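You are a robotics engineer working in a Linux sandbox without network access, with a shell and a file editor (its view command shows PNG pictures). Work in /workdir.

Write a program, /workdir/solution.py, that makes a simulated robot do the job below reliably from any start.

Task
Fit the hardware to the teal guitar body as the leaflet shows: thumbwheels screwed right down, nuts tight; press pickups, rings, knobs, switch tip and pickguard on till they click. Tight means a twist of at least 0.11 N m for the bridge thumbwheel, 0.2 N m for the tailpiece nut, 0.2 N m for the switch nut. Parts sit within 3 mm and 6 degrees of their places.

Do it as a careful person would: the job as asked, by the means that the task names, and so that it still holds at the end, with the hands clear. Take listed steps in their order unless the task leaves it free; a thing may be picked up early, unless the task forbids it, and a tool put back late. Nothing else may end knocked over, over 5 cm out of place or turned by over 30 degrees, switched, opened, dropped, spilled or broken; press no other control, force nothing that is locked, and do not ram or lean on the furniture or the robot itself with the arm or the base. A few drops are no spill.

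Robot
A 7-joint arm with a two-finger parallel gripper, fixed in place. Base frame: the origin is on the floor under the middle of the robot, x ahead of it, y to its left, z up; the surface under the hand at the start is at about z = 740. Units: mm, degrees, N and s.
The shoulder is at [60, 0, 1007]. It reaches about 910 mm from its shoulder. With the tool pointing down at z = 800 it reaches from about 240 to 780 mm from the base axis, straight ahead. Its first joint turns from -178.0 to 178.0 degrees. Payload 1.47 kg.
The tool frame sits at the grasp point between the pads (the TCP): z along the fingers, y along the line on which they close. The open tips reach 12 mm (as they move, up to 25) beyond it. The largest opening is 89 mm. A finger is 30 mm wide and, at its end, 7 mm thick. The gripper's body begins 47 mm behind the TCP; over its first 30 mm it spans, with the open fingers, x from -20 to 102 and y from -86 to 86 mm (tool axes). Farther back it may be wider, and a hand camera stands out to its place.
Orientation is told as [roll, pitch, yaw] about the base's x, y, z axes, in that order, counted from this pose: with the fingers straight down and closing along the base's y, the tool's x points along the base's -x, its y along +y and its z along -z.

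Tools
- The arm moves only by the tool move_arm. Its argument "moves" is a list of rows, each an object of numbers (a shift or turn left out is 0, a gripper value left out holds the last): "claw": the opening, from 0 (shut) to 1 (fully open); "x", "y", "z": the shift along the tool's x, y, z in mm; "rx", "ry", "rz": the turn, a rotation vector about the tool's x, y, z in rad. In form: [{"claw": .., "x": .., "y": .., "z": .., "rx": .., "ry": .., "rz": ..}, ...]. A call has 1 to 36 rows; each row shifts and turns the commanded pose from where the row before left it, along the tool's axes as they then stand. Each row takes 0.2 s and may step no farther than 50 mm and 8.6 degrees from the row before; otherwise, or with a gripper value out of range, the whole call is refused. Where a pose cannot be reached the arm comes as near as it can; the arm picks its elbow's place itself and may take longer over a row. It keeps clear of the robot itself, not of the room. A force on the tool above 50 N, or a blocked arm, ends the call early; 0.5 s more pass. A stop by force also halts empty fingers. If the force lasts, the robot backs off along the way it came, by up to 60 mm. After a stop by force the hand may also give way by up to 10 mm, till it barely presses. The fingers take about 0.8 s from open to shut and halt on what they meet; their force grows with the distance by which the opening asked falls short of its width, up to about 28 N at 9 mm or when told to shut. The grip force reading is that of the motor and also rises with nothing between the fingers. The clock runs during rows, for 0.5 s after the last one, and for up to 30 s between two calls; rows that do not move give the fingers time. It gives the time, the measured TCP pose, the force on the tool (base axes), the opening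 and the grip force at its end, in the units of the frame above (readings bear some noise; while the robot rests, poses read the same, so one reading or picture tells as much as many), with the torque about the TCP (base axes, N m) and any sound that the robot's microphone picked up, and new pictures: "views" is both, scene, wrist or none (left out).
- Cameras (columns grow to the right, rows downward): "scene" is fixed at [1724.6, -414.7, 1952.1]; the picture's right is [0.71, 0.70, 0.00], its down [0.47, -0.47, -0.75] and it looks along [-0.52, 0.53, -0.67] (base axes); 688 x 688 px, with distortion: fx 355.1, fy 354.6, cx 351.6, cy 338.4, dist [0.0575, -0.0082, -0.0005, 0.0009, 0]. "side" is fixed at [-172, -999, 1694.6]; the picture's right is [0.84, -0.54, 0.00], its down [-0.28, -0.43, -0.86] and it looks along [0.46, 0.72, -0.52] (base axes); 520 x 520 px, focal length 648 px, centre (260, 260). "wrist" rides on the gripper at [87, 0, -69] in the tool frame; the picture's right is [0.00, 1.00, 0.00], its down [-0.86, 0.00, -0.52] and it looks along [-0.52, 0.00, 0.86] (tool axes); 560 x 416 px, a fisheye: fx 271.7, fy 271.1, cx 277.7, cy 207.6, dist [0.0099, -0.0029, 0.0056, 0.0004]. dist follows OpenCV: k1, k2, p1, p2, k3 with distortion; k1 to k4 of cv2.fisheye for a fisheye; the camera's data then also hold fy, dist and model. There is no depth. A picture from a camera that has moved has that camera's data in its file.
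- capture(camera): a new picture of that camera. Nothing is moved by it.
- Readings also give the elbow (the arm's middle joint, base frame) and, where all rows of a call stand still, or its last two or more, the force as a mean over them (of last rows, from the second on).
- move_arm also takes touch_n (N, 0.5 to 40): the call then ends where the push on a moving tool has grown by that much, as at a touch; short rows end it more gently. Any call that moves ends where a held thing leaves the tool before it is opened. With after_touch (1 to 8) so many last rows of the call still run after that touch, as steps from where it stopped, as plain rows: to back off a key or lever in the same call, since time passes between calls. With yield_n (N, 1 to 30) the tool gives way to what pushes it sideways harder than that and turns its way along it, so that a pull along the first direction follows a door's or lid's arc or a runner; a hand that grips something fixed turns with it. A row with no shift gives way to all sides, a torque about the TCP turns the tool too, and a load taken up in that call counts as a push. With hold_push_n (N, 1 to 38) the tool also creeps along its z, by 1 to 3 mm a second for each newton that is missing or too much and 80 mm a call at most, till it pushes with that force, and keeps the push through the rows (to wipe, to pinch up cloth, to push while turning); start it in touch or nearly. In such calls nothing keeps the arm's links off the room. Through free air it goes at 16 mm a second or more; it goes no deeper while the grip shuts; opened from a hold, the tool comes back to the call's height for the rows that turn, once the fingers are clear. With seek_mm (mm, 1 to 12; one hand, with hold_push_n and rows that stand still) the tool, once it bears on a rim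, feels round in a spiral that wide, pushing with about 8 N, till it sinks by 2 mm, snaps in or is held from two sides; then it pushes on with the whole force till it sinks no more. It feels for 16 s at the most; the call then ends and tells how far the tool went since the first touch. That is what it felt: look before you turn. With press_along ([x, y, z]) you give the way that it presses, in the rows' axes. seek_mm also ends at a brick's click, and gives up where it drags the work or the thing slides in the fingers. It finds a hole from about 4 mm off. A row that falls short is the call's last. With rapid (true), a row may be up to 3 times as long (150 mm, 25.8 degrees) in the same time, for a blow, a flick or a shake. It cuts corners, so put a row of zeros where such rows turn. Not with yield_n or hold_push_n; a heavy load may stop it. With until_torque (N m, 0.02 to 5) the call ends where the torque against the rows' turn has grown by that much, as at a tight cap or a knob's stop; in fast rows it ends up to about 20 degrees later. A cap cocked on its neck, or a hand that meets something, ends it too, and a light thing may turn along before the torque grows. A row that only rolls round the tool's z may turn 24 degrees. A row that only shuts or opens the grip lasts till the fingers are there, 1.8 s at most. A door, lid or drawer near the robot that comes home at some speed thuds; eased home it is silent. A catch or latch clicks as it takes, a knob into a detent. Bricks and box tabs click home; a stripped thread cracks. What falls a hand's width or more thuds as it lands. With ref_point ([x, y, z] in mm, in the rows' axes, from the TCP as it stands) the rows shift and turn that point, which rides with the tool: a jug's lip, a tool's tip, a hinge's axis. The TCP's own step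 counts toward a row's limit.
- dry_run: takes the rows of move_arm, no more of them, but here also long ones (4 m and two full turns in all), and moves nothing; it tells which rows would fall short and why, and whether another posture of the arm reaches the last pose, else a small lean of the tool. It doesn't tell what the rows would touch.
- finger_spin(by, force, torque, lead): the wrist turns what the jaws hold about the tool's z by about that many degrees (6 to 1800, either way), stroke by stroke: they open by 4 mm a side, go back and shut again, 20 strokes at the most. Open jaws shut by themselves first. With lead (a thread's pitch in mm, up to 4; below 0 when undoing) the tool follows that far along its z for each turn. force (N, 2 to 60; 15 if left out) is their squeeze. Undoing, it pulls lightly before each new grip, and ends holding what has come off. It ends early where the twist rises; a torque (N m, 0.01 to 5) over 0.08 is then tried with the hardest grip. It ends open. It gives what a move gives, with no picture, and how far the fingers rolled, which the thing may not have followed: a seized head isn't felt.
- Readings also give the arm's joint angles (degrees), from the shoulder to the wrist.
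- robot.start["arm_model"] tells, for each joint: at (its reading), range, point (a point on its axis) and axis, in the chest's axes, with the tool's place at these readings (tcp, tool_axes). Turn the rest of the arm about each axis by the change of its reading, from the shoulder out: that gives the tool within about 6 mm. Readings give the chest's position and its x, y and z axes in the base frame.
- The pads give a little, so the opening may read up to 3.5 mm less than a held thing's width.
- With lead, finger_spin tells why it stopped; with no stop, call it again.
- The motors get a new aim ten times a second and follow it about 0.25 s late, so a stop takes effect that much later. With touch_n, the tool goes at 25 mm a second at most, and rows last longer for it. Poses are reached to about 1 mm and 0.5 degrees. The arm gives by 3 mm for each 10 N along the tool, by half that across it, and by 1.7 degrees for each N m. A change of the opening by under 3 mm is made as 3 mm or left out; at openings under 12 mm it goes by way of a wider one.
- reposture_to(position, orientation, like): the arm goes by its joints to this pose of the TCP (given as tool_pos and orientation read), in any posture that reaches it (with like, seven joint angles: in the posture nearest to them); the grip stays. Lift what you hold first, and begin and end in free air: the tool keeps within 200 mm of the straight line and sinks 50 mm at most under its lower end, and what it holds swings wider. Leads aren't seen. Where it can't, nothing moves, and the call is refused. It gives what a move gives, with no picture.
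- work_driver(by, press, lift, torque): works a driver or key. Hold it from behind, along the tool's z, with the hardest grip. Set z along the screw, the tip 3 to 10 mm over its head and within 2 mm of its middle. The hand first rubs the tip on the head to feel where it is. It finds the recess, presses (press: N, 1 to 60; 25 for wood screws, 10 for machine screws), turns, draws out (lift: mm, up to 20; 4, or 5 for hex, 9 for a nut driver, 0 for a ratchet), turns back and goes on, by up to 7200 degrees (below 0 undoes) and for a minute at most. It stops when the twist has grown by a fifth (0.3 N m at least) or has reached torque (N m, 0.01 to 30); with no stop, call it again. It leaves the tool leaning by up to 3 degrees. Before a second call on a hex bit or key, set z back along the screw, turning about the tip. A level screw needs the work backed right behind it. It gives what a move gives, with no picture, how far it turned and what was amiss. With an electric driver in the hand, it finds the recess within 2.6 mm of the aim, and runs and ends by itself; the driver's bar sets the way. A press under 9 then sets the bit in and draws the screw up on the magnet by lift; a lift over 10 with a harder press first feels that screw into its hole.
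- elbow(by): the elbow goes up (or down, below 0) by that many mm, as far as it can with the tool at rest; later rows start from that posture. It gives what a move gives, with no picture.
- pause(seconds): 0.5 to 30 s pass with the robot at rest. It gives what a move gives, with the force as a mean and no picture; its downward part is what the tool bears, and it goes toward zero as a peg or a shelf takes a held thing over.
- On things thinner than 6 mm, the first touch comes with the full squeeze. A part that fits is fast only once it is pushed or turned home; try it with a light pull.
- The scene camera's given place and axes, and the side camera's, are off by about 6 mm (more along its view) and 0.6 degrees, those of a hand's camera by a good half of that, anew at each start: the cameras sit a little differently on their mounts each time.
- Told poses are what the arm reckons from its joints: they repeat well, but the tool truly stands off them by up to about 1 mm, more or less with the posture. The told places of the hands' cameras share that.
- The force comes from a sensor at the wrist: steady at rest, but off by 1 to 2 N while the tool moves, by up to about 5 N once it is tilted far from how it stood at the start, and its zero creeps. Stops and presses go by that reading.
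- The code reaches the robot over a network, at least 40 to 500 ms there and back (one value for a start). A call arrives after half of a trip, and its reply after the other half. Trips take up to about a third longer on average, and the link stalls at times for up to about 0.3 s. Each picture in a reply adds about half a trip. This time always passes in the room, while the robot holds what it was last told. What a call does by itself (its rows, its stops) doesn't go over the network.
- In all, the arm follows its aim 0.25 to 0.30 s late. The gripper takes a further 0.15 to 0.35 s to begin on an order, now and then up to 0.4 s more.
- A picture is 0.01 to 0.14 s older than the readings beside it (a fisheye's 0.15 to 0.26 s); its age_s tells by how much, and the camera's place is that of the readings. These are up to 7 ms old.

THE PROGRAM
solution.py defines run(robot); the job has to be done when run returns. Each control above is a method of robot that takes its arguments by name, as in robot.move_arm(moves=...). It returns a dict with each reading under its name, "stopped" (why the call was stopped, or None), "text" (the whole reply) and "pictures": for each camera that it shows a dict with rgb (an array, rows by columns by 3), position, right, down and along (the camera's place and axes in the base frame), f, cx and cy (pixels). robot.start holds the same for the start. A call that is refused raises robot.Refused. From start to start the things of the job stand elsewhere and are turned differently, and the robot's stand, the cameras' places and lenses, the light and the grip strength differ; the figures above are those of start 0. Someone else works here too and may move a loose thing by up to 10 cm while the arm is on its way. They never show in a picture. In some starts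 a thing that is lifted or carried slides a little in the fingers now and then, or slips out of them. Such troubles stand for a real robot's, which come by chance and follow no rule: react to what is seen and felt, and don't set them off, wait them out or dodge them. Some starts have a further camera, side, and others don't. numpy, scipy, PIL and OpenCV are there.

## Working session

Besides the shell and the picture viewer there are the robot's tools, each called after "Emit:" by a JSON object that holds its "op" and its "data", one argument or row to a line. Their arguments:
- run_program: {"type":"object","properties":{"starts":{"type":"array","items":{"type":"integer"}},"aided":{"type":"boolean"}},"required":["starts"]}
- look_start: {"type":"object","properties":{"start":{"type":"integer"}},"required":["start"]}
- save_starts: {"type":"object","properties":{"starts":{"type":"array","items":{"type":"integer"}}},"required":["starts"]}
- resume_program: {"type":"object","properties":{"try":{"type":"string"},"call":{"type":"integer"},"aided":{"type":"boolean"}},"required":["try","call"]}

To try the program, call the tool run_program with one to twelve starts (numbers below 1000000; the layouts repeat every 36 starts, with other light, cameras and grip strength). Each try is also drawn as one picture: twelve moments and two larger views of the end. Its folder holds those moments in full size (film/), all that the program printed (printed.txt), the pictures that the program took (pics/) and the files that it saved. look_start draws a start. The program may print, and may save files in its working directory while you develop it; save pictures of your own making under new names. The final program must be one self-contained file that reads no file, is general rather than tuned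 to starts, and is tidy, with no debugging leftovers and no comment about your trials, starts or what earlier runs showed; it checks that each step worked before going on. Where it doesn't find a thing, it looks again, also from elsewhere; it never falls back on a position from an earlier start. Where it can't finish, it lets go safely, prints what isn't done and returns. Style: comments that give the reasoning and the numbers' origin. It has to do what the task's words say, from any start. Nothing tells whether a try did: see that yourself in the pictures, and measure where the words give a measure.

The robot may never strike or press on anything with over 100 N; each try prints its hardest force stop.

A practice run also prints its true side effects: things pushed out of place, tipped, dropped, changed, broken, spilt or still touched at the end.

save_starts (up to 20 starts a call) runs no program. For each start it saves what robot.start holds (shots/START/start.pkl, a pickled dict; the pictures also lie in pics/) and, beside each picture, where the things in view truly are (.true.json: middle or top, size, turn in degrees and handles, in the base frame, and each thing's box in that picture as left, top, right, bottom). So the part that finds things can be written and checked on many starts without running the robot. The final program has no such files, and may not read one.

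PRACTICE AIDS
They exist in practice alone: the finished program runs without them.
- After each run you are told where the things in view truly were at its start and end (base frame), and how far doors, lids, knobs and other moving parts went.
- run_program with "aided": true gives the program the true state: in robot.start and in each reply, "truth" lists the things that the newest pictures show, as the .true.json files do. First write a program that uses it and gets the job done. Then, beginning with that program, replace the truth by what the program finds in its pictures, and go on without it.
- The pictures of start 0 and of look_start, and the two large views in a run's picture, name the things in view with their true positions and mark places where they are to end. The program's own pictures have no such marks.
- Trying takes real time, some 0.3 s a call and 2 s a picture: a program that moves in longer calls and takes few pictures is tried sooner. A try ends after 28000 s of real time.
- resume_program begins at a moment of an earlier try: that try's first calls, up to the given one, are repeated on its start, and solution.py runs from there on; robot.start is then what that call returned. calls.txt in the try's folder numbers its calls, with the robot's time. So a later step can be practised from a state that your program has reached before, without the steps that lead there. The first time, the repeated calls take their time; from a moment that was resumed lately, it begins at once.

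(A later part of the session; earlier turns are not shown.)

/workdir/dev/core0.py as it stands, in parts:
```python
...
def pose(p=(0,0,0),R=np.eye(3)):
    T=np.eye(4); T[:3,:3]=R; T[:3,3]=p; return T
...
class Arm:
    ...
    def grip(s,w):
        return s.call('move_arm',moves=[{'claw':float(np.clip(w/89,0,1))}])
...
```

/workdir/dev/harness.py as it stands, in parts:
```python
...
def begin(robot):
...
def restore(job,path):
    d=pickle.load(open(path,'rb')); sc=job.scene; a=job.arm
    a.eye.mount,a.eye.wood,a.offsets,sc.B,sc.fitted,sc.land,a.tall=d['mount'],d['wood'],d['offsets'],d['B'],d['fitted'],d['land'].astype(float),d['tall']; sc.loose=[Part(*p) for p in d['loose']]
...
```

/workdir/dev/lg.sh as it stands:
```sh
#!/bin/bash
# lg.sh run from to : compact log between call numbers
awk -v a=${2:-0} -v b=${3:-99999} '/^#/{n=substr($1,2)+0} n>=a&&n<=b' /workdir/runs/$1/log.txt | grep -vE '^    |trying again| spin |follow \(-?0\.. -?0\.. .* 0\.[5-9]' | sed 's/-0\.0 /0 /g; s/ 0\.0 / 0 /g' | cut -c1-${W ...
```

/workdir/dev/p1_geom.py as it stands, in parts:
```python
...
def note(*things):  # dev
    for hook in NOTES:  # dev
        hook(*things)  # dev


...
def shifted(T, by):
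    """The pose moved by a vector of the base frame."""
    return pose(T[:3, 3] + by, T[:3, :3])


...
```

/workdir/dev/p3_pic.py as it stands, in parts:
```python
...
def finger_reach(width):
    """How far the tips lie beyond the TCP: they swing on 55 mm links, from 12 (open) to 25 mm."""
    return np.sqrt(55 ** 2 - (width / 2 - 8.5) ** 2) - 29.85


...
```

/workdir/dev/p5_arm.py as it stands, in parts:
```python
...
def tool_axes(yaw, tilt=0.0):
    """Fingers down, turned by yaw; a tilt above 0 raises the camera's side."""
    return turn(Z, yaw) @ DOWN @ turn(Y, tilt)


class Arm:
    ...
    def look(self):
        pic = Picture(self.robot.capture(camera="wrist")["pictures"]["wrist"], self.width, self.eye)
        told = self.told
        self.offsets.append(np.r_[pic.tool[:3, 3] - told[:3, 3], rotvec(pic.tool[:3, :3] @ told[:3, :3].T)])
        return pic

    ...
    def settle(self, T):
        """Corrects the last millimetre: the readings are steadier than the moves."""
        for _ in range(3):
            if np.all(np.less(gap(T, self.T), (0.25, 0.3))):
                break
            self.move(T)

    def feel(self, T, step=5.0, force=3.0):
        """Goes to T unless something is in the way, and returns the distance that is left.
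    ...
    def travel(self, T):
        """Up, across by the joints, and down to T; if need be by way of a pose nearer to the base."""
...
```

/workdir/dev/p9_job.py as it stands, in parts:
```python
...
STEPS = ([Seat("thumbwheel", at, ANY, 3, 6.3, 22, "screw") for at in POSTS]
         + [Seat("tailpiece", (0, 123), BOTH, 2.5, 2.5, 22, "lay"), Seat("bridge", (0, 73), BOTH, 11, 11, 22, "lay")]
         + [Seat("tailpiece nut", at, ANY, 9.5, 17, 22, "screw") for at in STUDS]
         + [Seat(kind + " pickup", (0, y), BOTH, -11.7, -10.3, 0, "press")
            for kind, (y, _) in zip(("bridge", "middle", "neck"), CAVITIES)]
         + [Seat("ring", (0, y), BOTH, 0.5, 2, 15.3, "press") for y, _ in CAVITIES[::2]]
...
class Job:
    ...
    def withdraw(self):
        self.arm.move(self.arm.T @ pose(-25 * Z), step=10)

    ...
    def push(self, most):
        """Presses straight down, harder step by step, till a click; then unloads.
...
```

```bash
cd /workdir; for s in 437 439 440 441; do echo "--- $s"; grep -n "TROUBLE\|=====\|Stopped\|fitted" runs/019_start$s/log.txt | cut -c1-120; done
```

```text
--- 437
2:#10 t12 ===== thumbwheel real 33 cpu 8 MB 153
27:#65 t115 TROUBLE the thumbwheel is no longer where it was
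34:#88 t143 TROUBLE the thumbwheel is no longer where it was
41:#111 t171 TROUBLE the thumbwheel is no longer where it was
68:#176 t274 TROUBLE the thumbwheel is no longer where it was
103:#269 t518 ===== thumbwheel real 701 cpu 110 MB 287
108:#284 t536 TROUBLE the thumbwheel is no longer where it was
125:#333 t706 ===== tailpiece real 922 cpu 111 MB 287
136:#375 t764 ===== bridge real 976 cpu 113 MB 287
179:#502 t984 TROUBLE the bridge can't be taken as it lies
185:#520 t1015 TROUBLE the bridge can't be taken as it lies
241:#674 t1293 TROUBLE the bridge can't be taken as it lies
294:Stopped: no loose bridge is found.
295:Not fitted: bridge, tailpiece nut, tailpiece nut, bridge pickup, middle pickup, neck pickup, ring, ring, control pla
--- 439
2:#17 t21 ===== thumbwheel real 36 cpu 10 MB 154
37:#97 t266 ===== thumbwheel real 460 cpu 50 MB 283
50:#140 t429 ===== tailpiece real 691 cpu 50 MB 283
58:#163 t464 TROUBLE the part slipped out of the fingers
89:#253 t609 ===== bridge real 872 cpu 80 MB 283
97:#275 t646 TROUBLE the part slipped out of the fingers
127:#365 t782 ===== tailpiece nut real 1038 cpu 106 MB 291
142:#405 t985 ===== tailpiece nut real 1400 cpu 107 MB 291
153:#455 t1068 TROUBLE the fingers don't get round the tailpiece nut
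181:#564 t1398 ===== bridge pickup real 2004 cpu 116 MB 291
190:#585 t1429 TROUBLE the part slipped out of the fingers
218:#684 t1574 ===== middle pickup real 2220 cpu 136 MB 291
236:#767 t1703 ===== neck pickup real 2379 cpu 139 MB 291
248:#815 t1776 ===== ring real 2489 cpu 140 MB 291
259:#865 t1848 TROUBLE the ring doesn't click
272:#923 t1929 TROUBLE the ring doesn't click
285:#980 t2009 TROUBLE the ring doesn't click
298:#1038 t2090 TROUBLE the ring doesn't click
308:#1066 t2130 TROUBLE the part slipped out of the fingers
337:#1191 t2314 TROUBLE the ring doesn't click
346:#1217 t2357 TROUBLE the fingers didn't close on the ring's sides
359:#1276 t2436 TROUBLE the ring doesn't click
362:Stopped: the ring doesn't get home.
363:Not fitted: ring, ring, control plate, switch nut, knob, knob, knob, switch tip, pickguard.
--- 440
2:#10 t13 ===== thumbwheel real 35 cpu 8 MB 154
30:#73 t150 TROUBLE the part slipped out of the fingers
67:#162 t427 ===== thumbwheel real 635 cpu 81 MB 284
80:#203 t596 ===== tailpiece real 869 cpu 82 MB 284
91:#245 t667 ===== bridge real 929 cpu 83 MB 284
102:#283 t732 ===== tailpiece nut real 985 cpu 85 MB 284
117:#325 t957 ===== tailpiece nut real 1367 cpu 86 MB 284
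122:#340 t982 TROUBLE the tailpiece nut is no longer where it was
129:#363 t1019 TROUBLE the tailpiece nut is no longer where it was
136:#386 t1059 TROUBLE the tailpiece nut is no longer where it was
158:#451 t1184 TROUBLE the tailpiece nut is no longer where it was
180:#516 t1312 TROUBLE the tailpiece nut is no longer where it was
202:#581 t1433 TROUBLE the tailpiece nut is no longer where it was
224:#646 t1559 TROUBLE the tailpiece nut is no longer where it was
246:#711 t1681 TROUBLE the tailpiece nut is no longer where it was
249:Stopped: the tailpiece nut doesn't get home.
250:Not fitted: tailpiece nut, bridge pickup, middle pickup, neck pickup, ring, ring, control plate, switch nut, knob, k
--- 441
2:#10 t12 ===== thumbwheel real 27 cpu 8 MB 153
35:#90 t251 ===== thumbwheel real 443 cpu 47 MB 272
48:#130 t402 ===== tailpiece real 654 cpu 48 MB 272
59:#173 t466 ===== bridge real 717 cpu 49 MB 272
67:#200 t508 TROUBLE the part slipped out of the fingers
94:#275 t633 TROUBLE the part slipped out of the fingers
168:Stopped: no loose bridge is found.
169:Not fitted: bridge, tailpiece nut, tailpiece nut, bridge pickup, middle pickup, neck pickup, ring, ring, control pla
```

```bash
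cd /workdir; ls runs | tr '\n' ' '; echo; grep -l "ring" runs/01[0-8]*/log.txt | tr '\n' ' '; echo; cat runs/017_start405/log.txt | cut -c1-200 | head -120
```

```text
004_start0 005_start8 006_start8 007_start2 007_start7 008_start0 009_start0 010_start0 011_start0 011_start1 011_start2 011_start3 012_start0 012_start108 012_start144 012_start180 012_start36 012_start72 013_start0 013_start108 013_start144 013_start180 013_start216 013_start36 013_start72 014_start103 014_start123 014_start37 014_start41 014_start43 014_start46 014_start56 014_start65 014_start69 014_start74 014_start85 014_start99 015_start360 015_start361 015_start362 015_start363 015_start364 015_start365 015_start366 015_start367 015_start368 015_start369 015_start370 015_start371 016_start396 016_start397 016_start399 016_start401 016_start403 016_start405 017_start405 018_start401 019_start432 019_start433 019_start434 019_start435 019_start437 019_start439 019_start440 019_start441 
runs/012_start72/log.txt runs/013_start36/log.txt runs/013_start72/log.txt runs/014_start123/log.txt runs/014_start41/log.txt runs/014_start46/log.txt runs/014_start56/log.txt runs/014_start74/log.txt runs/014_start99/log.txt runs/015_start360/log.txt runs/015_start361/log.txt runs/015_start362/log.txt runs/015_start363/log.txt runs/015_start364/log.txt runs/015_start365/log.txt runs/015_start366/log.txt runs/015_start367/log.txt runs/015_start368/log.txt runs/015_start369/log.txt runs/015_start370/log.txt runs/015_start371/log.txt runs/016_start396/log.txt runs/016_start397/log.txt runs/016_start399/log.txt runs/016_start401/log.txt runs/016_start403/log.txt runs/016_start405/log.txt runs/017_start405/log.txt runs/018_start401/log.txt 
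#1 t356 push [0.4 0.1 -0.1] [-0.5 0.2 0.2]
#2 t358 push [0.5 0.2 -0.2] [-2.6 0.7 3.6]
#3 t359 push [0.5 0.1 -0.2] [-2.0 1.2 6.2]
#4 t360 push [0.7 0.2 -0.2] [-4.1 1.0 9.5]
#5 t361 push [0.6 0.1 -0.3] [-3.6 1.6 12.1]
#6 t362 push [0.7 0.1 -0.3] [-5.2 2.0 15.2]
#7 t364 push [0.6 0.1 -0.4] [-5.3 1.9 17.9]
#8 t365 push [0.5 0.2 -0.4] [-5.4 1.8 20.5]
#9 t366 move_arm p=[613.9 -163.4 809.1] F=[-8.6 2.4 26.0] w=49.9 heard: snap
#9 t366 push [0.1 0.4 -1.4] [-7.1 2.4 23.0]
#10 t368 clicked True (614.2 -163.8 809.2 -179.9 0.2 -179.7)
#11 t368 [('guitar body', [609.0, -77.0, 777.0], -90.0, 0), ('guitar bridge', [613.0, -2.0, 794.0], 90.0, 0), ('tailpiece', [670.0, 230.0, 756.0], 0.0, 0), ('control plate', [718.0, 265.0, 757.0], -90
```

```bash
cd /workdir; W=190 dev/lg.sh 019_start437 375 680
```

```text
#375 t764 inspect tailpiece (0.9 -0.3 0.5 0 -0.4 -0.2) 0.61 0.89
#375 t764 ===== bridge real 976 cpu 113 MB 287
#383 t773 close bridge (652.4 203.9 746.7 91.0 -0.1 -0.1) 0.62 0.91
#383 t773 plan bridge 5.47 [5.6] 4 (626.7 197.2 774.9 -178.8 -30.1 -0.7) (399.7 28.4 809.6 180.0 60.0 90.0)
#389 t785 still (-0.9 -0.3 -0.1 0.1 0.2 0.0) 0.79 0.97
#391 t788 down 0.65 [5.1] [0.5 0 -0.2]
#392 t790 gripped 14.10
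#409 t818 close bridge (393.7 0.1 785.1 74.6 89.8 75.3) 0.62 0.22
#451 t866 survey 
#493 t942 survey 
#502 t984 close bridge (761.9 -379.2 757.7 99.4 -0.2 90.3) 0.34 0.90
#502 t984 sweep bridge 8.00
#502 t984 TROUBLE the bridge can't be taken as it lies
#511 t1002 inspect bridge (0.4 -0.6 11.9 -4.6 -0.3 0.0) 0.13 0.43
#520 t1015 close bridge (762.3 -379.2 756.7 97.8 -0.1 90.1) 0.33 0.90
#520 t1015 sweep bridge 8.00
#520 t1015 TROUBLE the bridge can't be taken as it lies
#529 t1033 inspect bridge (0.1 -0.3 11.0 -1.1 0.3 -0.1) 0.12 0.43
#538 t1047 close bridge (762.1 -378.5 756.4 98.1 0.3 90.1) 0.32 0.91
#581 t1098 survey 
#623 t1175 survey 
#665 t1252 survey 
#674 t1293 close bridge (762.3 -376.2 757.0 98.3 -0.8 90.5) 0.34 0.89
#674 t1293 sweep bridge 8.00
#674 t1293 TROUBLE the bridge can't be taken as it lies
```

```bash
cd /workdir; W=190 dev/lg.sh 019_start441 173 520
```

```text
#173 t466 inspect tailpiece (0.4 0.5 0.1 -0.1 -0.1 -0.2) 0.59 0.76
#173 t466 ===== bridge real 717 cpu 49 MB 272
#181 t476 close bridge (691.1 376.5 739.6 -1.8 0 177.7) 0.76 0.75
#181 t476 plan bridge 4.59 [1.5] 8 (697.4 376.1 775.4 -180.0 -5.0 -2.3) (346.5 -3.2 775.8 -180.0 -5.0 -150.0)
#187 t487 still (0.5 -0.1 -0.2 0 -0.1 0.0) 0.76 0.75
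#194 t497 down 0.68 [2.5] [-0.3 -0.5 1.0]
#195 t498 gripped 14.00
#200 t508 move_arm p=[346.8 -2.2 812.7] F=[-0.3 -0.4 0.0] w=0.0 stopped in row 12: the held thing left the tool
#200 t508 TROUBLE the part slipped out of the fingers
#209 t519 inspect bridge (-0.7 -0.6 11.3 -1.1 2.5 1.2) 0.22 0.37
#251 t566 survey 
#259 t600 close bridge (363.2 -15.7 747.4 90.4 0.2 -130.0) 0.65 0.87
#259 t600 plan bridge 3.73 [9.2] 8 (363.6 -5.4 769.8 -179.5 -44.8 -130.4) (351.7 -137.6 792.2 180.0 45.0 90.0)
#265 t612 still (-0.5 -0.5 0.1 1.1 -0.6 -0.1) 0.78 0.98
#269 t618 down 0.96 [9.7] [-0.5 -1.0 0.3]
#270 t620 gripped 14.00
#275 t633 move_arm p=[352.0 -138.7 816.4] F=[-0.7 -1.2 0.5] w=0.0 stopped in row 14: the held thing left the tool
#275 t633 TROUBLE the part slipped out of the fingers
#284 t643 inspect bridge (0.2 -1.3 12.3 -5.2 0.2 0.7) 0.24 0.33
#326 t694 survey 
#334 t728 close bridge (348.5 -208.4 753.2 -145.9 0 51.3) 0.71 0.86
#334 t728 plan bridge 6.72 [3.4] 4 (339.9 -240.9 773.3 -140.4 -28.3 29.8) (336.6 -26.7 814.7 180.0 55.0 -120.0)
#340 t740 still (-0.2 0 0.1 0 -0.6 0.1) 0.87 0.90
#347 t749 down 1.25 [4.0] [-0.6 0.8 0.6]
#348 t751 gripped 14.00
#365 t780 close bridge (348.6 -4.4 784.6 107.7 89.9 168.3) 0.64 0.14
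#407 t830 survey 
#449 t908 survey 
#492 t990 survey 
Stopped: no loose bridge is found.
Not fitted: bridge, tailpiece nut, tailpiece nut, bridge pickup, middle pickup, neck pickup, ring, ring, control plate, switch nut, knob, knob, knob, switch tip, pickguard.
```

```bash
cd /workdir; for s in 434 435 439 440 441; do for n in $(grep "TROUBLE the part slipped" runs/019_start$s/log.txt | sed 's/^#\([0-9]*\).*/\1/'); do echo "--- $s $n"; awk -v m=$n '/^#/{n=substr($1,2)+0} n>=m-25&&n<=m' runs/019_start$s/log.txt | grep -E "plan|down|gripped|hand|thud|left" | cut -c1-200;  awk -v m=$n '/^#/{n=substr($1,2)+0} n>=m-4&&n<=m' runs/019_start$s/all.txt | cut -c1-150; done; done
```

```text
--- 434 113
#99 t299 plan thumbwheel 1.79 [4.6] 8 (489.0 479.6 771.9 180.0 22.4 97.9) (355.6 16.4 768.4 -180.0 -10.0 135.6)
#109 t319 down 0.76 [5.3] [0.1 -0.3 -0.5]
#110 t322 gripped 22.10
#113 t329 reposture_to p=[369.7 24.3 869.8] F=[0.6 -0.2 -0.5] w=0.0 heard: thud | stopped: the held thing left the tool
#109 t319 move_arm n=8 touch_n=3.0 p=[488.7 479.6 771.3] o=[0.2 -22.3 -82.2] F=[0.1 -0.2 -0.5] w=29.6 
#110 t322 move_arm n=4  p=[488.7 479.5 771.1] o=[0.2 -22.3 -82.1] F=[0.2 0.0 -0.4] w=22.1 
#111 t324 move_arm n=5 touch_n=8 p=[488.9 479.4 796.1] o=[0.2 -22.3 -82.1] F=[0.1 -0.3 -0.7] w=22.1 
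#112 t326 move_arm n=2  p=[489.0 478.9 865.2] o=[0.2 -22.3 -82.2] F=[0.5 0.1 -0.4] w=22.1 
#113 t329 reposture_to n=0  p=[369.7 24.3 869.8] o=[0.5 9.5 -45.2] F=[0.6 -0.2 -0.5] w=0.0 the held thing left the tool; the commanded pose is now the
--- 435 357
#343 t889 plan tailpiece nut 0.55 [10.5] 8 (641.7 427.6 775.4 180.0 -0.0 -118.2) (705.8 149.1 828.5 180.0 0.1 -0.1)
#353 t911 down 0.81 [9.8] [0.5 -0.2 1.0]
#354 t913 gripped 24.90
#357 t918 reposture_to p=[650.0 369.3 863.7] F=[1.1 -1.0 0.7] w=0.0 heard: thud | stopped: the held thing left the tool
#353 t911 move_arm n=7 touch_n=3.0 p=[640.9 427.1 776.0] o=[0.1 -0.1 61.6] F=[0.6 -0.3 0.8] w=32.8 
#354 t913 move_arm n=4  p=[642.0 427.6 776.3] o=[0.1 -0.1 61.6] F=[0.7 -0.4 1.6] w=24.9 
#355 t915 move_arm n=5 touch_n=8 p=[641.2 427.6 800.4] o=[0.1 0.0 61.6] F=[0.4 -0.1 0.5] w=24.9 
#356 t917 move_arm n=2  p=[624.4 415.1 864.1] o=[0.0 -0.2 61.6] F=[0.6 -0.3 0.7] w=24.9 
#357 t918 reposture_to n=0  p=[650.0 369.3 863.7] o=[-0.2 0.1 81.8] F=[1.1 -1.0 0.7] w=0.0 the held thing left the tool; the commanded pose is now the
--- 439 163
#150 t442 plan tailpiece 0.50 [12.2] 8 (720.0 230.2 774.1 -180.0 0.0 90.1) (664.0 48.8 812.8 -179.9 0.2 0.0)
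#160 t459 down 0.65 [11.5] [-0.4 -0.1 0.2]
#161 t461 gripped 20.00
#163 t464 move_arm p=[720.0 230.3 862.1] F=[-0.1 -0.2 0.3] w=0.0 stopped in row 2: the held thing left the tool
#159 t457 move_arm n=3  p=[720.6 231.0 798.7] o=[0.2 -0.1 -89.9] F=[-0.4 -0.3 0.1] w=28.3 
#160 t459 move_arm n=7 touch_n=3.0 p=[719.9 230.7 774.7] o=[0.1 -0.1 -89.9] F=[-0.4 0.1 0.2] w=28.3 
#161 t461 move_arm n=4  p=[719.9 230.7 774.8] o=[0.1 -0.1 -89.9] F=[-0.1 0.0 0.6] w=20.0 
#162 t463 move_arm n=5 touch_n=8 p=[719.6 230.5 799.5] o=[0.1 -0.1 -89.9] F=[-0.3 -0.3 -0.5] w=20.0 
#163 t464 move_arm n=2  p=[720.0 230.3 862.1] o=[0.1 -0.1 -89.9] F=[-0.1 -0.2 0.3] w=0.0 stopped in row 2: the held thing left the tool; the commande
--- 439 275
#261 t620 plan bridge 0.58 [10.4] 8 (682.9 305.4 774.1 -180.0 0.0 90.1) (663.8 -1.1 820.9 -180.0 0.2 0.2)
#271 t639 down 0.47 [10.2] [-0.2 0.0 0.2]
#272 t641 gripped 14.00
#275 t646 reposture_to p=[700.9 234.5 863.6] F=[1.7 -4.8 0.9] w=0.0 stopped: the held thing left the tool
#271 t639 move_arm n=7 touch_n=3.0 p=[683.2 306.3 774.2] o=[-0.1 0.0 -89.9] F=[-0.3 -0.2 0.2] w=21.6 
#272 t641 move_arm n=4  p=[683.1 306.3 774.1] o=[0.4 -0.2 -89.9] F=[-0.5 -0.1 -0.1] w=14.0 
#273 t643 move_arm n=5 touch_n=8 p=[683.2 306.5 799.2] o=[0.4 -0.2 -89.9] F=[-0.3 0.1 -0.6] w=14.0 
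#274 t644 move_arm n=2  p=[683.6 306.3 860.8] o=[0.3 0.2 -89.9] F=[-0.3 0.1 -0.6] w=14.0 
#275 t646 reposture_to n=0  p=[700.9 234.5 863.6] o=[0.6 -0.4 -108.5] F=[1.7 -4.8 0.9] w=0.0 the held thing left the tool; the commanded pose is now t
--- 439 585
#573 t1409 plan bridge pickup 0.80 [11.2] 8 (473.6 -309.2 777.5 -180.0 -0.0 -73.7) (663.5 -49.5 809.2 180.0 0.2 0.2)
#583 t1426 down 1.03 [12.1] [-0.6 0.4 0.3]
#584 t1428 gripped 38.00
#585 t1429 move_arm p=[474.5 -308.5 802.2] F=[-0.6 0.5 0.0] w=27.6 stopped in row 4: the held thing left the tool
#581 t1422 move_arm n=3  p=[473.4 -308.3 803.3] o=[0.1 0.4 106.2] F=[-0.5 0.6 0.4] w=45.6 
#582 t1424 move_arm n=3  p=[473.4 -309.4 802.3] o=[0.2 -0.3 106.2] F=[-0.6 0.7 0.3] w=45.6 
#583 t1426 move_arm n=7 touch_n=3.0 p=[473.7 -308.4 776.5] o=[-0.2 0.0 106.2] F=[-0.7 0.4 0.5] w=45.6 
#584 t1428 move_arm n=4  p=[473.7 -308.4 776.7] o=[-0.1 0.0 106.2] F=[-1.0 0.7 0.4] w=38.0 
#585 t1429 move_arm n=5 touch_n=8 p=[474.5 -308.5 802.2] o=[-0.2 0.1 106.2] F=[-0.6 0.5 0.0] w=27.6 stopped in row 4: the held thing left the tool; th
--- 439 1066
#1053 t2107 plan ring 0.94 [7.9] 8 (663.1 -49.6 801.1 -180.0 -0.0 -89.5) (663.7 -49.5 799.7 -179.8 0.2 90.2)
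#1062 t2122 down 0.81 [7.7] [-0.6 0.3 0.4]
#1063 t2124 gripped 82.00
#1066 t2130 reposture_to p=[663.1 -49.1 849.8] F=[-0.7 0.4 0.4] w=62.4 stopped: the held thing left the tool
#1062 t2122 move_arm n=8 touch_n=3.0 p=[663.5 -48.4 801.2] o=[0.1 0.1 90.5] F=[-0.6 0.3 0.6] w=88.8 
#1063 t2124 move_arm n=4  p=[663.6 -48.4 801.7] o=[0.1 0.1 90.2] F=[-0.7 0.3 0.7] w=82.0 
#1064 t2126 move_arm n=5 touch_n=8 p=[663.5 -48.2 826.3] o=[0.1 0.1 90.2] F=[-0.4 0.3 0.3] w=82.0 
#1065 t2127 move_arm n=1  p=[663.8 -47.6 849.7] o=[0.1 0.1 90.2] F=[-0.4 0.3 0.3] w=82.0 
#1066 t2130 reposture_to n=0  p=[663.1 -49.1 849.8] o=[0.1 -0.1 178.7] F=[-0.7 0.4 0.4] w=62.4 the held thing left the tool; the commanded pose is now
--- 440 73
#59 t122 plan thumbwheel 0.86 [7.0] 8 (484.4 426.9 774.1 180.0 0.0 37.2) (576.5 98.7 816.7 -179.8 -0.1 89.9)
#69 t142 down 0.78 [6.2] [0.0 0.1 -0.1]
#70 t144 gripped 21.60
#73 t150 reposture_to p=[509.4 385.8 863.3] F=[-0.6 1.8 -1.3] w=0.0 heard: thud | stopped: the held thing left the tool
#69 t142 move_arm n=7 touch_n=3.0 p=[485.1 426.8 774.8] o=[0.0 0.1 -143.0] F=[-0.1 0.2 0.0] w=30.0 
#70 t144 move_arm n=4  p=[485.1 426.7 774.8] o=[0.0 0.1 -142.5] F=[0.2 -0.2 -0.1] w=21.6 
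#71 t147 move_arm n=5 touch_n=8 p=[485.1 426.8 799.4] o=[0.0 0.1 -142.5] F=[0.0 0.2 -0.5] w=21.6 
#72 t148 move_arm n=2  p=[485.0 426.2 861.9] o=[0.0 0.1 -142.5] F=[0.4 0.1 -0.3] w=21.6 
#73 t150 reposture_to n=0  p=[509.4 385.8 863.3] o=[0.2 -0.1 -135.0] F=[-0.6 1.8 -1.3] w=0.0 the held thing left the tool; the commanded pose is now t
--- 441 200
#181 t476 plan bridge 4.59 [1.5] 8 (697.4 376.1 775.4 -180.0 -5.0 -2.3) (346.5 -3.2 775.8 -180.0 -5.0 -150.0)
#194 t497 down 0.68 [2.5] [-0.3 -0.5 1.0]
#195 t498 gripped 14.00
#200 t508 move_arm p=[346.8 -2.2 812.7] F=[-0.3 -0.4 0.0] w=0.0 stopped in row 12: the held thing left the tool
#196 t501 move_arm n=5 touch_n=8 p=[698.2 376.4 798.3] o=[-0.3 5.0 177.7] F=[0.1 -0.1 -0.6] w=14.0 
#197 t502 move_arm n=2  p=[680.1 366.5 869.7] o=[-0.2 5.0 177.7] F=[0.0 -0.2 -0.4] w=14.0 
#198 t505 reposture_to n=0  p=[346.2 -3.1 869.1] o=[-0.1 4.9 29.8] F=[-0.1 -0.2 -0.5] w=14.0 
#199 t506 move_arm n=1  p=[347.0 -1.7 864.7] o=[-0.4 5.3 30.3] F=[-0.3 -0.2 -0.6] w=14.0 
#200 t508 move_arm n=18 touch_n=4 p=[346.8 -2.2 812.7] o=[-0.4 5.3 30.3] F=[-0.3 -0.4 0.0] w=0.0 stopped in row 12: the held thing left the tool; the 
--- 441 275
#259 t600 plan bridge 3.73 [9.2] 8 (363.6 -5.4 769.8 -179.5 -44.8 -130.4) (351.7 -137.6 792.2 180.0 45.0 90.0)
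#269 t618 down 0.96 [9.7] [-0.5 -1.0 0.3]
#270 t620 gripped 14.00
#275 t633 move_arm p=[352.0 -138.7 816.4] F=[-0.7 -1.2 0.5] w=0.0 stopped in row 14: the held thing left the tool
#271 t622 move_arm n=5 touch_n=8 p=[362.8 -4.8 794.5] o=[-0.8 44.8 49.3] F=[-0.7 -1.1 -0.3] w=14.0 
#272 t624 move_arm n=2  p=[363.5 -4.7 872.7] o=[-0.8 44.8 49.3] F=[-0.5 -1.2 -0.2] w=14.0 
#273 t629 reposture_to n=0  p=[351.7 -137.7 896.8] o=[0.3 -45.1 -90.6] F=[-0.3 -1.1 -0.2] w=14.0 
#274 t630 move_arm n=1  p=[352.3 -137.6 882.2] o=[-0.4 -44.8 -89.7] F=[-0.4 -1.1 -0.4] w=14.0 
#275 t633 move_arm n=17 touch_n=4 p=[352.0 -138.7 816.4] o=[0.4 -45.1 -90.3] F=[-0.7 -1.2 0.5] w=0.0 stopped in row 14: the held thing left the tool; 
```

```bash
cd /workdir; ls runs/019_start435/ | head -30; cat > solution.py <<'EOF'
import sys; sys.path.insert(0,'/workdir/dev')
from harness import *
import p9_job
def run(robot):
    tap,log=begin(robot); sys.stdout=log
    try:
        job=Job(tap); restore(job,'/workdir/runs/019_start435/state0624.pkl'); arm=job.arm; sc=job.scene
        seat=STEPS[9]
        w=40
        T=sc.B@pose((*seat.at,seat.on+8.5+finger_reach(w)),tool_axes(180))
        arm.travel(shifted(T,25*Z)); arm.grip(w); arm.settle(shifted(T,25*Z)); arm.look()
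        arm.feel(shifted(T,-4*Z),step=2,force=2)
        note('touch',inv(sc.B)@arm.T@pose((0,0,finger_reach(arm.width))),arm.width); arm.look()
        job.push(47)
        arm.look()
        job.withdraw()
        arm.look()
    except Exception: traceback.print_exc(file=log)
EOF
```

```text
all.txt
calls.txt
film.png
log.txt
printed.txt
solution.py
state0010.pkl
state0091.pkl
state0131.pkl
state0224.pkl
state0294.pkl
state0334.pkl
state0446.pkl
state0497.pkl
state0575.pkl
state0624.pkl
```

Emit:
{"op": "resume_program", "data": {
  "try": "019_start435",
  "call": 677,
  "aided": true
}}

```text
start 435: the program ran to its end; ended at 1636 s after 28 calls; force stops 0; side effects: none; picture: runs/020_start435/film.png
truly, at the start (base frame, mm): guitar body middle [659.0, 23.0, 777.0], turned -90.0 degrees; guitar bridge middle [683.0, 405.0, 755.0], turned 0.0 degrees; tailpiece middle [720.0, 330.0, 756.0], turned 0.0 degrees; control plate middle [768.0, 365.0, 757.0], turned -90.0 degrees; bridge thumbwheel middle [535.0, 427.0, 752.0], turned -90.0 degrees; bridge thumbwheel middle [528.0, 342.0, 752.0], turned -122.0 degrees; tailpiece nut middle [641.0, 427.0, 754.0], turned -90.0 degrees; tailpiece nut middle [660.0, 278.0, 754.0], turned -41.0 degrees; neck pickup middle [430.0, -400.0, 753.0], turned 45.0 degrees; middle pickup middle [476.0, -294.0, 749.0], turned 33.0 degrees; bridge pickup middle [562.0, -315.0, 761.0], turned -90.0 degrees; pickup ring middle [665.0, -238.0, 752.0], turned -128.0 degrees; pickup ring middle [662.0, -370.0, 752.0], turned -90.0 degrees; switch nut middle [520.0, 247.0, 744.0], turned -151.0 degrees; switch tip middle [643.0, 322.0, 754.0], turned -90.0 degrees; dome knob middle [575.0, 450.0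, 757.0], turned 56.0 degrees
truly, at the end (base frame, mm): guitar body middle [658.0, 23.0, 777.0], turned -90.0 degrees; guitar bridge middle [664.0, 99.0, 802.0], turned -90.0 degrees; tailpiece middle [664.0, 148.0, 795.0], turned -90.0 degrees; control plate middle [768.0, 365.0, 757.0], turned -90.0 degrees; bridge thumbwheel middle [626.0, 99.0, 791.0], turned 19.0 degrees; bridge thumbwheel middle [700.0, 99.0, 791.0], turned -164.0 degrees; tailpiece nut middle [704.0, 149.0, 800.0], turned 85.0 degrees; tailpiece nut middle [622.0, 149.0, 800.0], turned -98.0 degrees; neck pickup middle [663.0, -63.0, 786.0], turned 90.0 degrees; middle pickup middle [663.0, -6.0, 786.0], turned 90.0 degrees; bridge pickup middle [663.0, 51.0, 787.0], turned -91.0 degrees; pickup ring middle [663.0, 51.0, 789.0], turned 89.0 degrees; pickup ring middle [662.0, -370.0, 752.0], turned -90.0 degrees; switch nut middle [520.0, 247.0, 744.0], turned -151.0 degrees; switch tip middle [643.0, 322.0, 754.0], turned -90.0 degrees; dome knob middle [575.0, 450.0, 757.0], turned 56.0 degrees
```

```bash
cd /workdir; cat runs/020_start435/log.txt | cut -c1-200; cut -c1-130 runs/020_start435/all.txt; ls runs/020_start435/pics | tail
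```

```text
#10 t1615 touch (0.3 25.4 11.5 -180.0 0.0 0.1) 40.00
#24 t1632 move_arm p=[664.8 51.0 818.0] F=[-8.2 -0.6 34.3] w=38.0 heard: snap
#24 t1632 push [0.5 -0.3 -1.4] [-6.7 -0.9 33.2] True
#27 t1635 move_arm p=[664.5 51.9 841.2] F=[-1.4 0.5 0.7] w=40.9 heard: pop | stopped in row 4: the held thing left the tool
#1 t1600 move_arm n=1  p=[664.3 49.9 847.8] o=[0.0 0.1 -90.3] F=[-1.3 0.4 0.3] w=86.1 
#2 t1602 reposture_to n=0  p=[664.6 50.6 848.1] o=[-0.1 -0.1 -179.9] F=[-1.2 0.5 0.6] w=86.1 
#3 t1604 move_arm n=3  p=[663.3 50.8 843.0] o=[-0.1 -0.1 -179.9] F=[-1.4 0.4 0.5] w=86.1 
#4 t1606 move_arm n=4  p=[663.3 50.9 843.1] o=[-0.1 -0.1 -179.9] F=[-1.3 0.6 0.6] w=40.0 
#5 t1607 move_arm n=3  p=[664.1 51.3 843.2] o=[-0.1 -0.1 -179.9] F=[-1.4 0.3 0.5] w=40.0 
#6 t1608 move_arm n=3  p=[663.9 50.4 843.5] o=[0.3 0.2 -179.9] F=[-1.2 0.3 0.5] w=40.0 
#7 t1610 move_arm n=3  p=[664.0 50.9 843.6] o=[-0.1 -0.1 -179.9] F=[-1.3 0.3 0.4] w=40.0 
#9 t1614 move_arm n=17 touch_n=2 p=[664.4 51.3 819.3] o=[-0.1 -0.1 -179.9] F=[-1.4 0.4 1.6] w=40.0 stopped in row 15: the force on
#10 t1615 move_arm n=5 touch_n=2 p=[664.3 51.3 819.4] o=[0.0 -0.1 -179.8] F=[-1.2 0.3 0.9] w=40.0 stopped in row 3: the force on t
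#12 t1616 move_arm n=3  p=[664.7 51.3 819.3] o=[0.0 -0.1 -179.8] F=[-2.5 0.4 3.8] w=40.0 
#13 t1617 move_arm n=3  p=[664.7 51.3 819.2] o=[0.0 0.0 -179.8] F=[-3.0 0.6 6.6] w=40.0 
#14 t1619 move_arm n=3  p=[664.7 51.5 819.1] o=[0.0 0.1 -179.8] F=[-3.6 0.0 9.2] w=40.3 
#15 t1620 move_arm n=3  p=[664.7 51.6 819.0] o=[0.1 0.1 -179.8] F=[-5.4 0.1 12.5] w=40.9 
#16 t1622 move_arm n=3  p=[665.2 51.0 819.2] o=[0.0 0.3 180.0] F=[-2.7 1.2 10.4] w=38.0 
#17 t1623 move_arm n=3  p=[665.2 51.1 819.2] o=[0.1 0.5 179.9] F=[-3.5 -0.3 16.7] w=38.0 
#18 t1624 move_arm n=3  p=[665.2 51.1 819.2] o=[0.1 0.5 179.9] F=[-5.4 -0.3 19.8] w=38.0 
#19 t1626 move_arm n=3  p=[665.2 51.0 819.1] o=[0.1 0.6 179.9] F=[-5.1 0.4 22.1] w=38.0 
#20 t1627 move_arm n=3  p=[665.1 51.1 819.1] o=[0.1 0.7 179.9] F=[-5.7 -0.5 24.6] w=38.0 
#21 t1628 move_arm n=3  p=[665.1 51.0 819.0] o=[0.1 0.8 179.9] F=[-5.7 0.0 26.8] w=38.0 
#22 t1629 move_arm n=3  p=[665.1 51.1 819.0] o=[0.1 0.8 179.9] F=[-7.7 -0.2 30.0] w=38.0 
#23 t1631 move_arm n=3  p=[665.0 51.1 818.9] o=[0.1 1.0 180.0] F=[-6.8 -0.6 31.9] w=38.0 
#24 t1632 move_arm n=3  p=[664.8 51.0 818.0] o=[0.1 0.8 179.9] F=[-8.2 -0.6 34.3] w=38.0 
#25 t1634 move_arm n=6  p=[665.1 51.0 818.2] o=[0.1 0.0 179.9] F=[0.2 -1.7 2.9] w=38.0 
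#27 t1635 move_arm n=5  p=[664.5 51.9 841.2] o=[0.2 -0.6 -179.7] F=[-1.4 0.5 0.7] w=40.9 stopped in row 4: the held thing left the
734_wrist.json
734_wrist.png
737_wrist.json
737_wrist.png
753_wrist.json
753_wrist.png
755_wrist.json
755_wrist.png
```

```bash
cd /workdir; free -m; W=200 dev/lg.sh 019_start435 131 150; awk '/^#/{n=substr($1,2)+0} n>=140&&n<=146' runs/019_start435/all.txt | cut -c1-170; echo; grep -h " still " runs/019*/log.txt | awk '{print $(NF-1)}' | sort -n | head -12 | tr '\n' ' '; echo; for f in runs/019*/log.txt runs/016*/log.txt; do awk '/=====/{k=$4" "$5} / touch /{print k, $6}' $f; done | grep -E "thumbwheel|switch nut|tailpiece nut" | sort | awk '{k=$1" "$2; a[k]=a[k]" "$3} END{for(k in a) print k, a[k]}'; W=200 dev/lg.sh 019_start434 185 300 | tail -12; tail -5 runs/019_start434/all.txt | cut -c1-170
```

```text
               total        used        free      shared  buff/cache   available
Mem:            3984         274        3793          13          82        3710
Swap:              0           0           0
#131 t408 ===== tailpiece real 682 cpu 46 MB 285
#140 t419 close tailpiece (720.8 330.5 748.0 0.3 0.1 -90.1) 0.67 0.86
#140 t419 plan tailpiece 0.84 [10.1] 8 (720.8 328.7 776.5 180.0 -10.0 89.9) (401.6 0.9 768.5 -180.0 -10.0 -150.0)
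#145 t430 TROUBLE the hand met something on its way down
#141 t423 move_arm n=4  p=[707.9 324.5 851.3] o=[7.0 -3.9 -33.5] F=[0.1 0.4 0.6] w=27.5 
#142 t424 move_arm n=1  p=[708.0 323.8 882.6] o=[7.0 -3.9 -33.5] F=[-0.1 0.2 0.7] w=27.5 
#143 t425 reposture_to n=0  p=[702.6 315.6 881.9] o=[-0.2 10.0 -90.3] F=[0.3 0.3 0.6] w=27.5 
#144 t426 move_arm n=1  p=[721.3 323.8 861.3] o=[0.5 10.4 -90.1] F=[0.1 0.5 1.8] w=27.5 
#145 t430 move_arm n=15 touch_n=4 p=[719.1 323.6 796.0] o=[-0.3 9.9 -89.7] F=[0.3 0.6 0.7] w=27.5 
#146 t432 move_arm n=5  p=[719.3 319.9 820.6] o=[-0.2 9.9 -89.7] F=[0.2 0.3 0.5] w=27.5 

0.32 0.49 0.52 0.52 0.52 0.53 0.54 0.54 0.55 0.55 0.56 0.56 
tailpiece nut  15.9 16.0 16.0 16.0 16.1 16.5 16.8 17.5
switch nut  8.5 8.9
thumbwheel real  13.3 22.2 22.6 3.9 5.0 6.0 6.0 6.0 6.1 6.2 6.3 6.3 6.3 6.4 6.7 7.1
#269 t638 gripped 22.10
#275 t647 hand thumbwheel (-0.1 -0.1 0 -0.2 0 0.0) 0.59 (-0.1 -1.2 -0.9 -2.0 0 -0.0) 0.62 TRUTH [-0.2 1.1 -0.8] 179
#280 t658 touch (37.6 73.1 3.9 0.1 0 -0.2) [1.0 -0.2 -0.5]
#286 t731 finger_spin p=[649.3 98.7 812.6] F=[0.9 0 -0.6] w=32.8 fingers rolled: 1170.0 | strokes: 7
#287 t790 finger_spin p=[648.2 97.8 812.7] F=[1.2 0.2 -0.6] w=32.8 fingers rolled: 890.0 | strokes: 6
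#288 t851 finger_spin p=[648.9 98.4 813.8] F=[1.4 0.1 -0.6] w=32.8 fingers rolled: 900.0 | strokes: 6
#289 t910 finger_spin p=[648.9 99.3 814.5] F=[1.3 0.3 -0.5] w=32.8 fingers rolled: 900.0 | strokes: 6
#290 t972 finger_spin p=[649.6 99.0 815.0] F=[1.1 0 -0.6] w=32.8 fingers rolled: 900.0 | strokes: 6
#291 t1032 finger_spin p=[648.6 99.4 815.6] F=[1.2 0.1 -0.5] w=32.8 fingers rolled: 900.0 | strokes: 6
#291 t1032 TROUBLE the thumbwheel doesn't get tight
Stopped: a pose is out of reach.
Not fitted: thumbwheel, tailpiece, bridge, tailpiece nut, tailpiece nut, bridge pickup, middle pickup, neck pickup, ring, ring, control plate, switch nut, knob, knob, knob, switch tip, pickguard.
#291 t1032 finger_spin n=0 by=1800 force=15 torque=0.13 lead=0.1 p=[648.6 99.4 815.6] o=[-0.1 0.6 7.9] F=[1.2 0.1 -0.5] w=32.8 
#292 t1034 move_arm n=5  p=[648.8 99.3 840.2] o=[-0.1 0.6 7.9] F=[1.1 0.0 -0.7] w=32.8 
#293 t1036 move_arm n=5  p=[648.9 99.3 865.7] o=[-0.1 0.6 7.9] F=[1.1 0.1 -0.5] w=32.8 
#294 t1040 reposture_to n=0  p=[400.4 0.1 1000.1] o=[0.2 -0.1 179.9] F=[1.4 0.2 -0.5] w=32.8 
#295 t1043 move_arm n=4  p=[400.5 0.1 1000.3] o=[0.2 -0.1 179.9] F=[1.0 0.1 -0.6] w=88.8 
```

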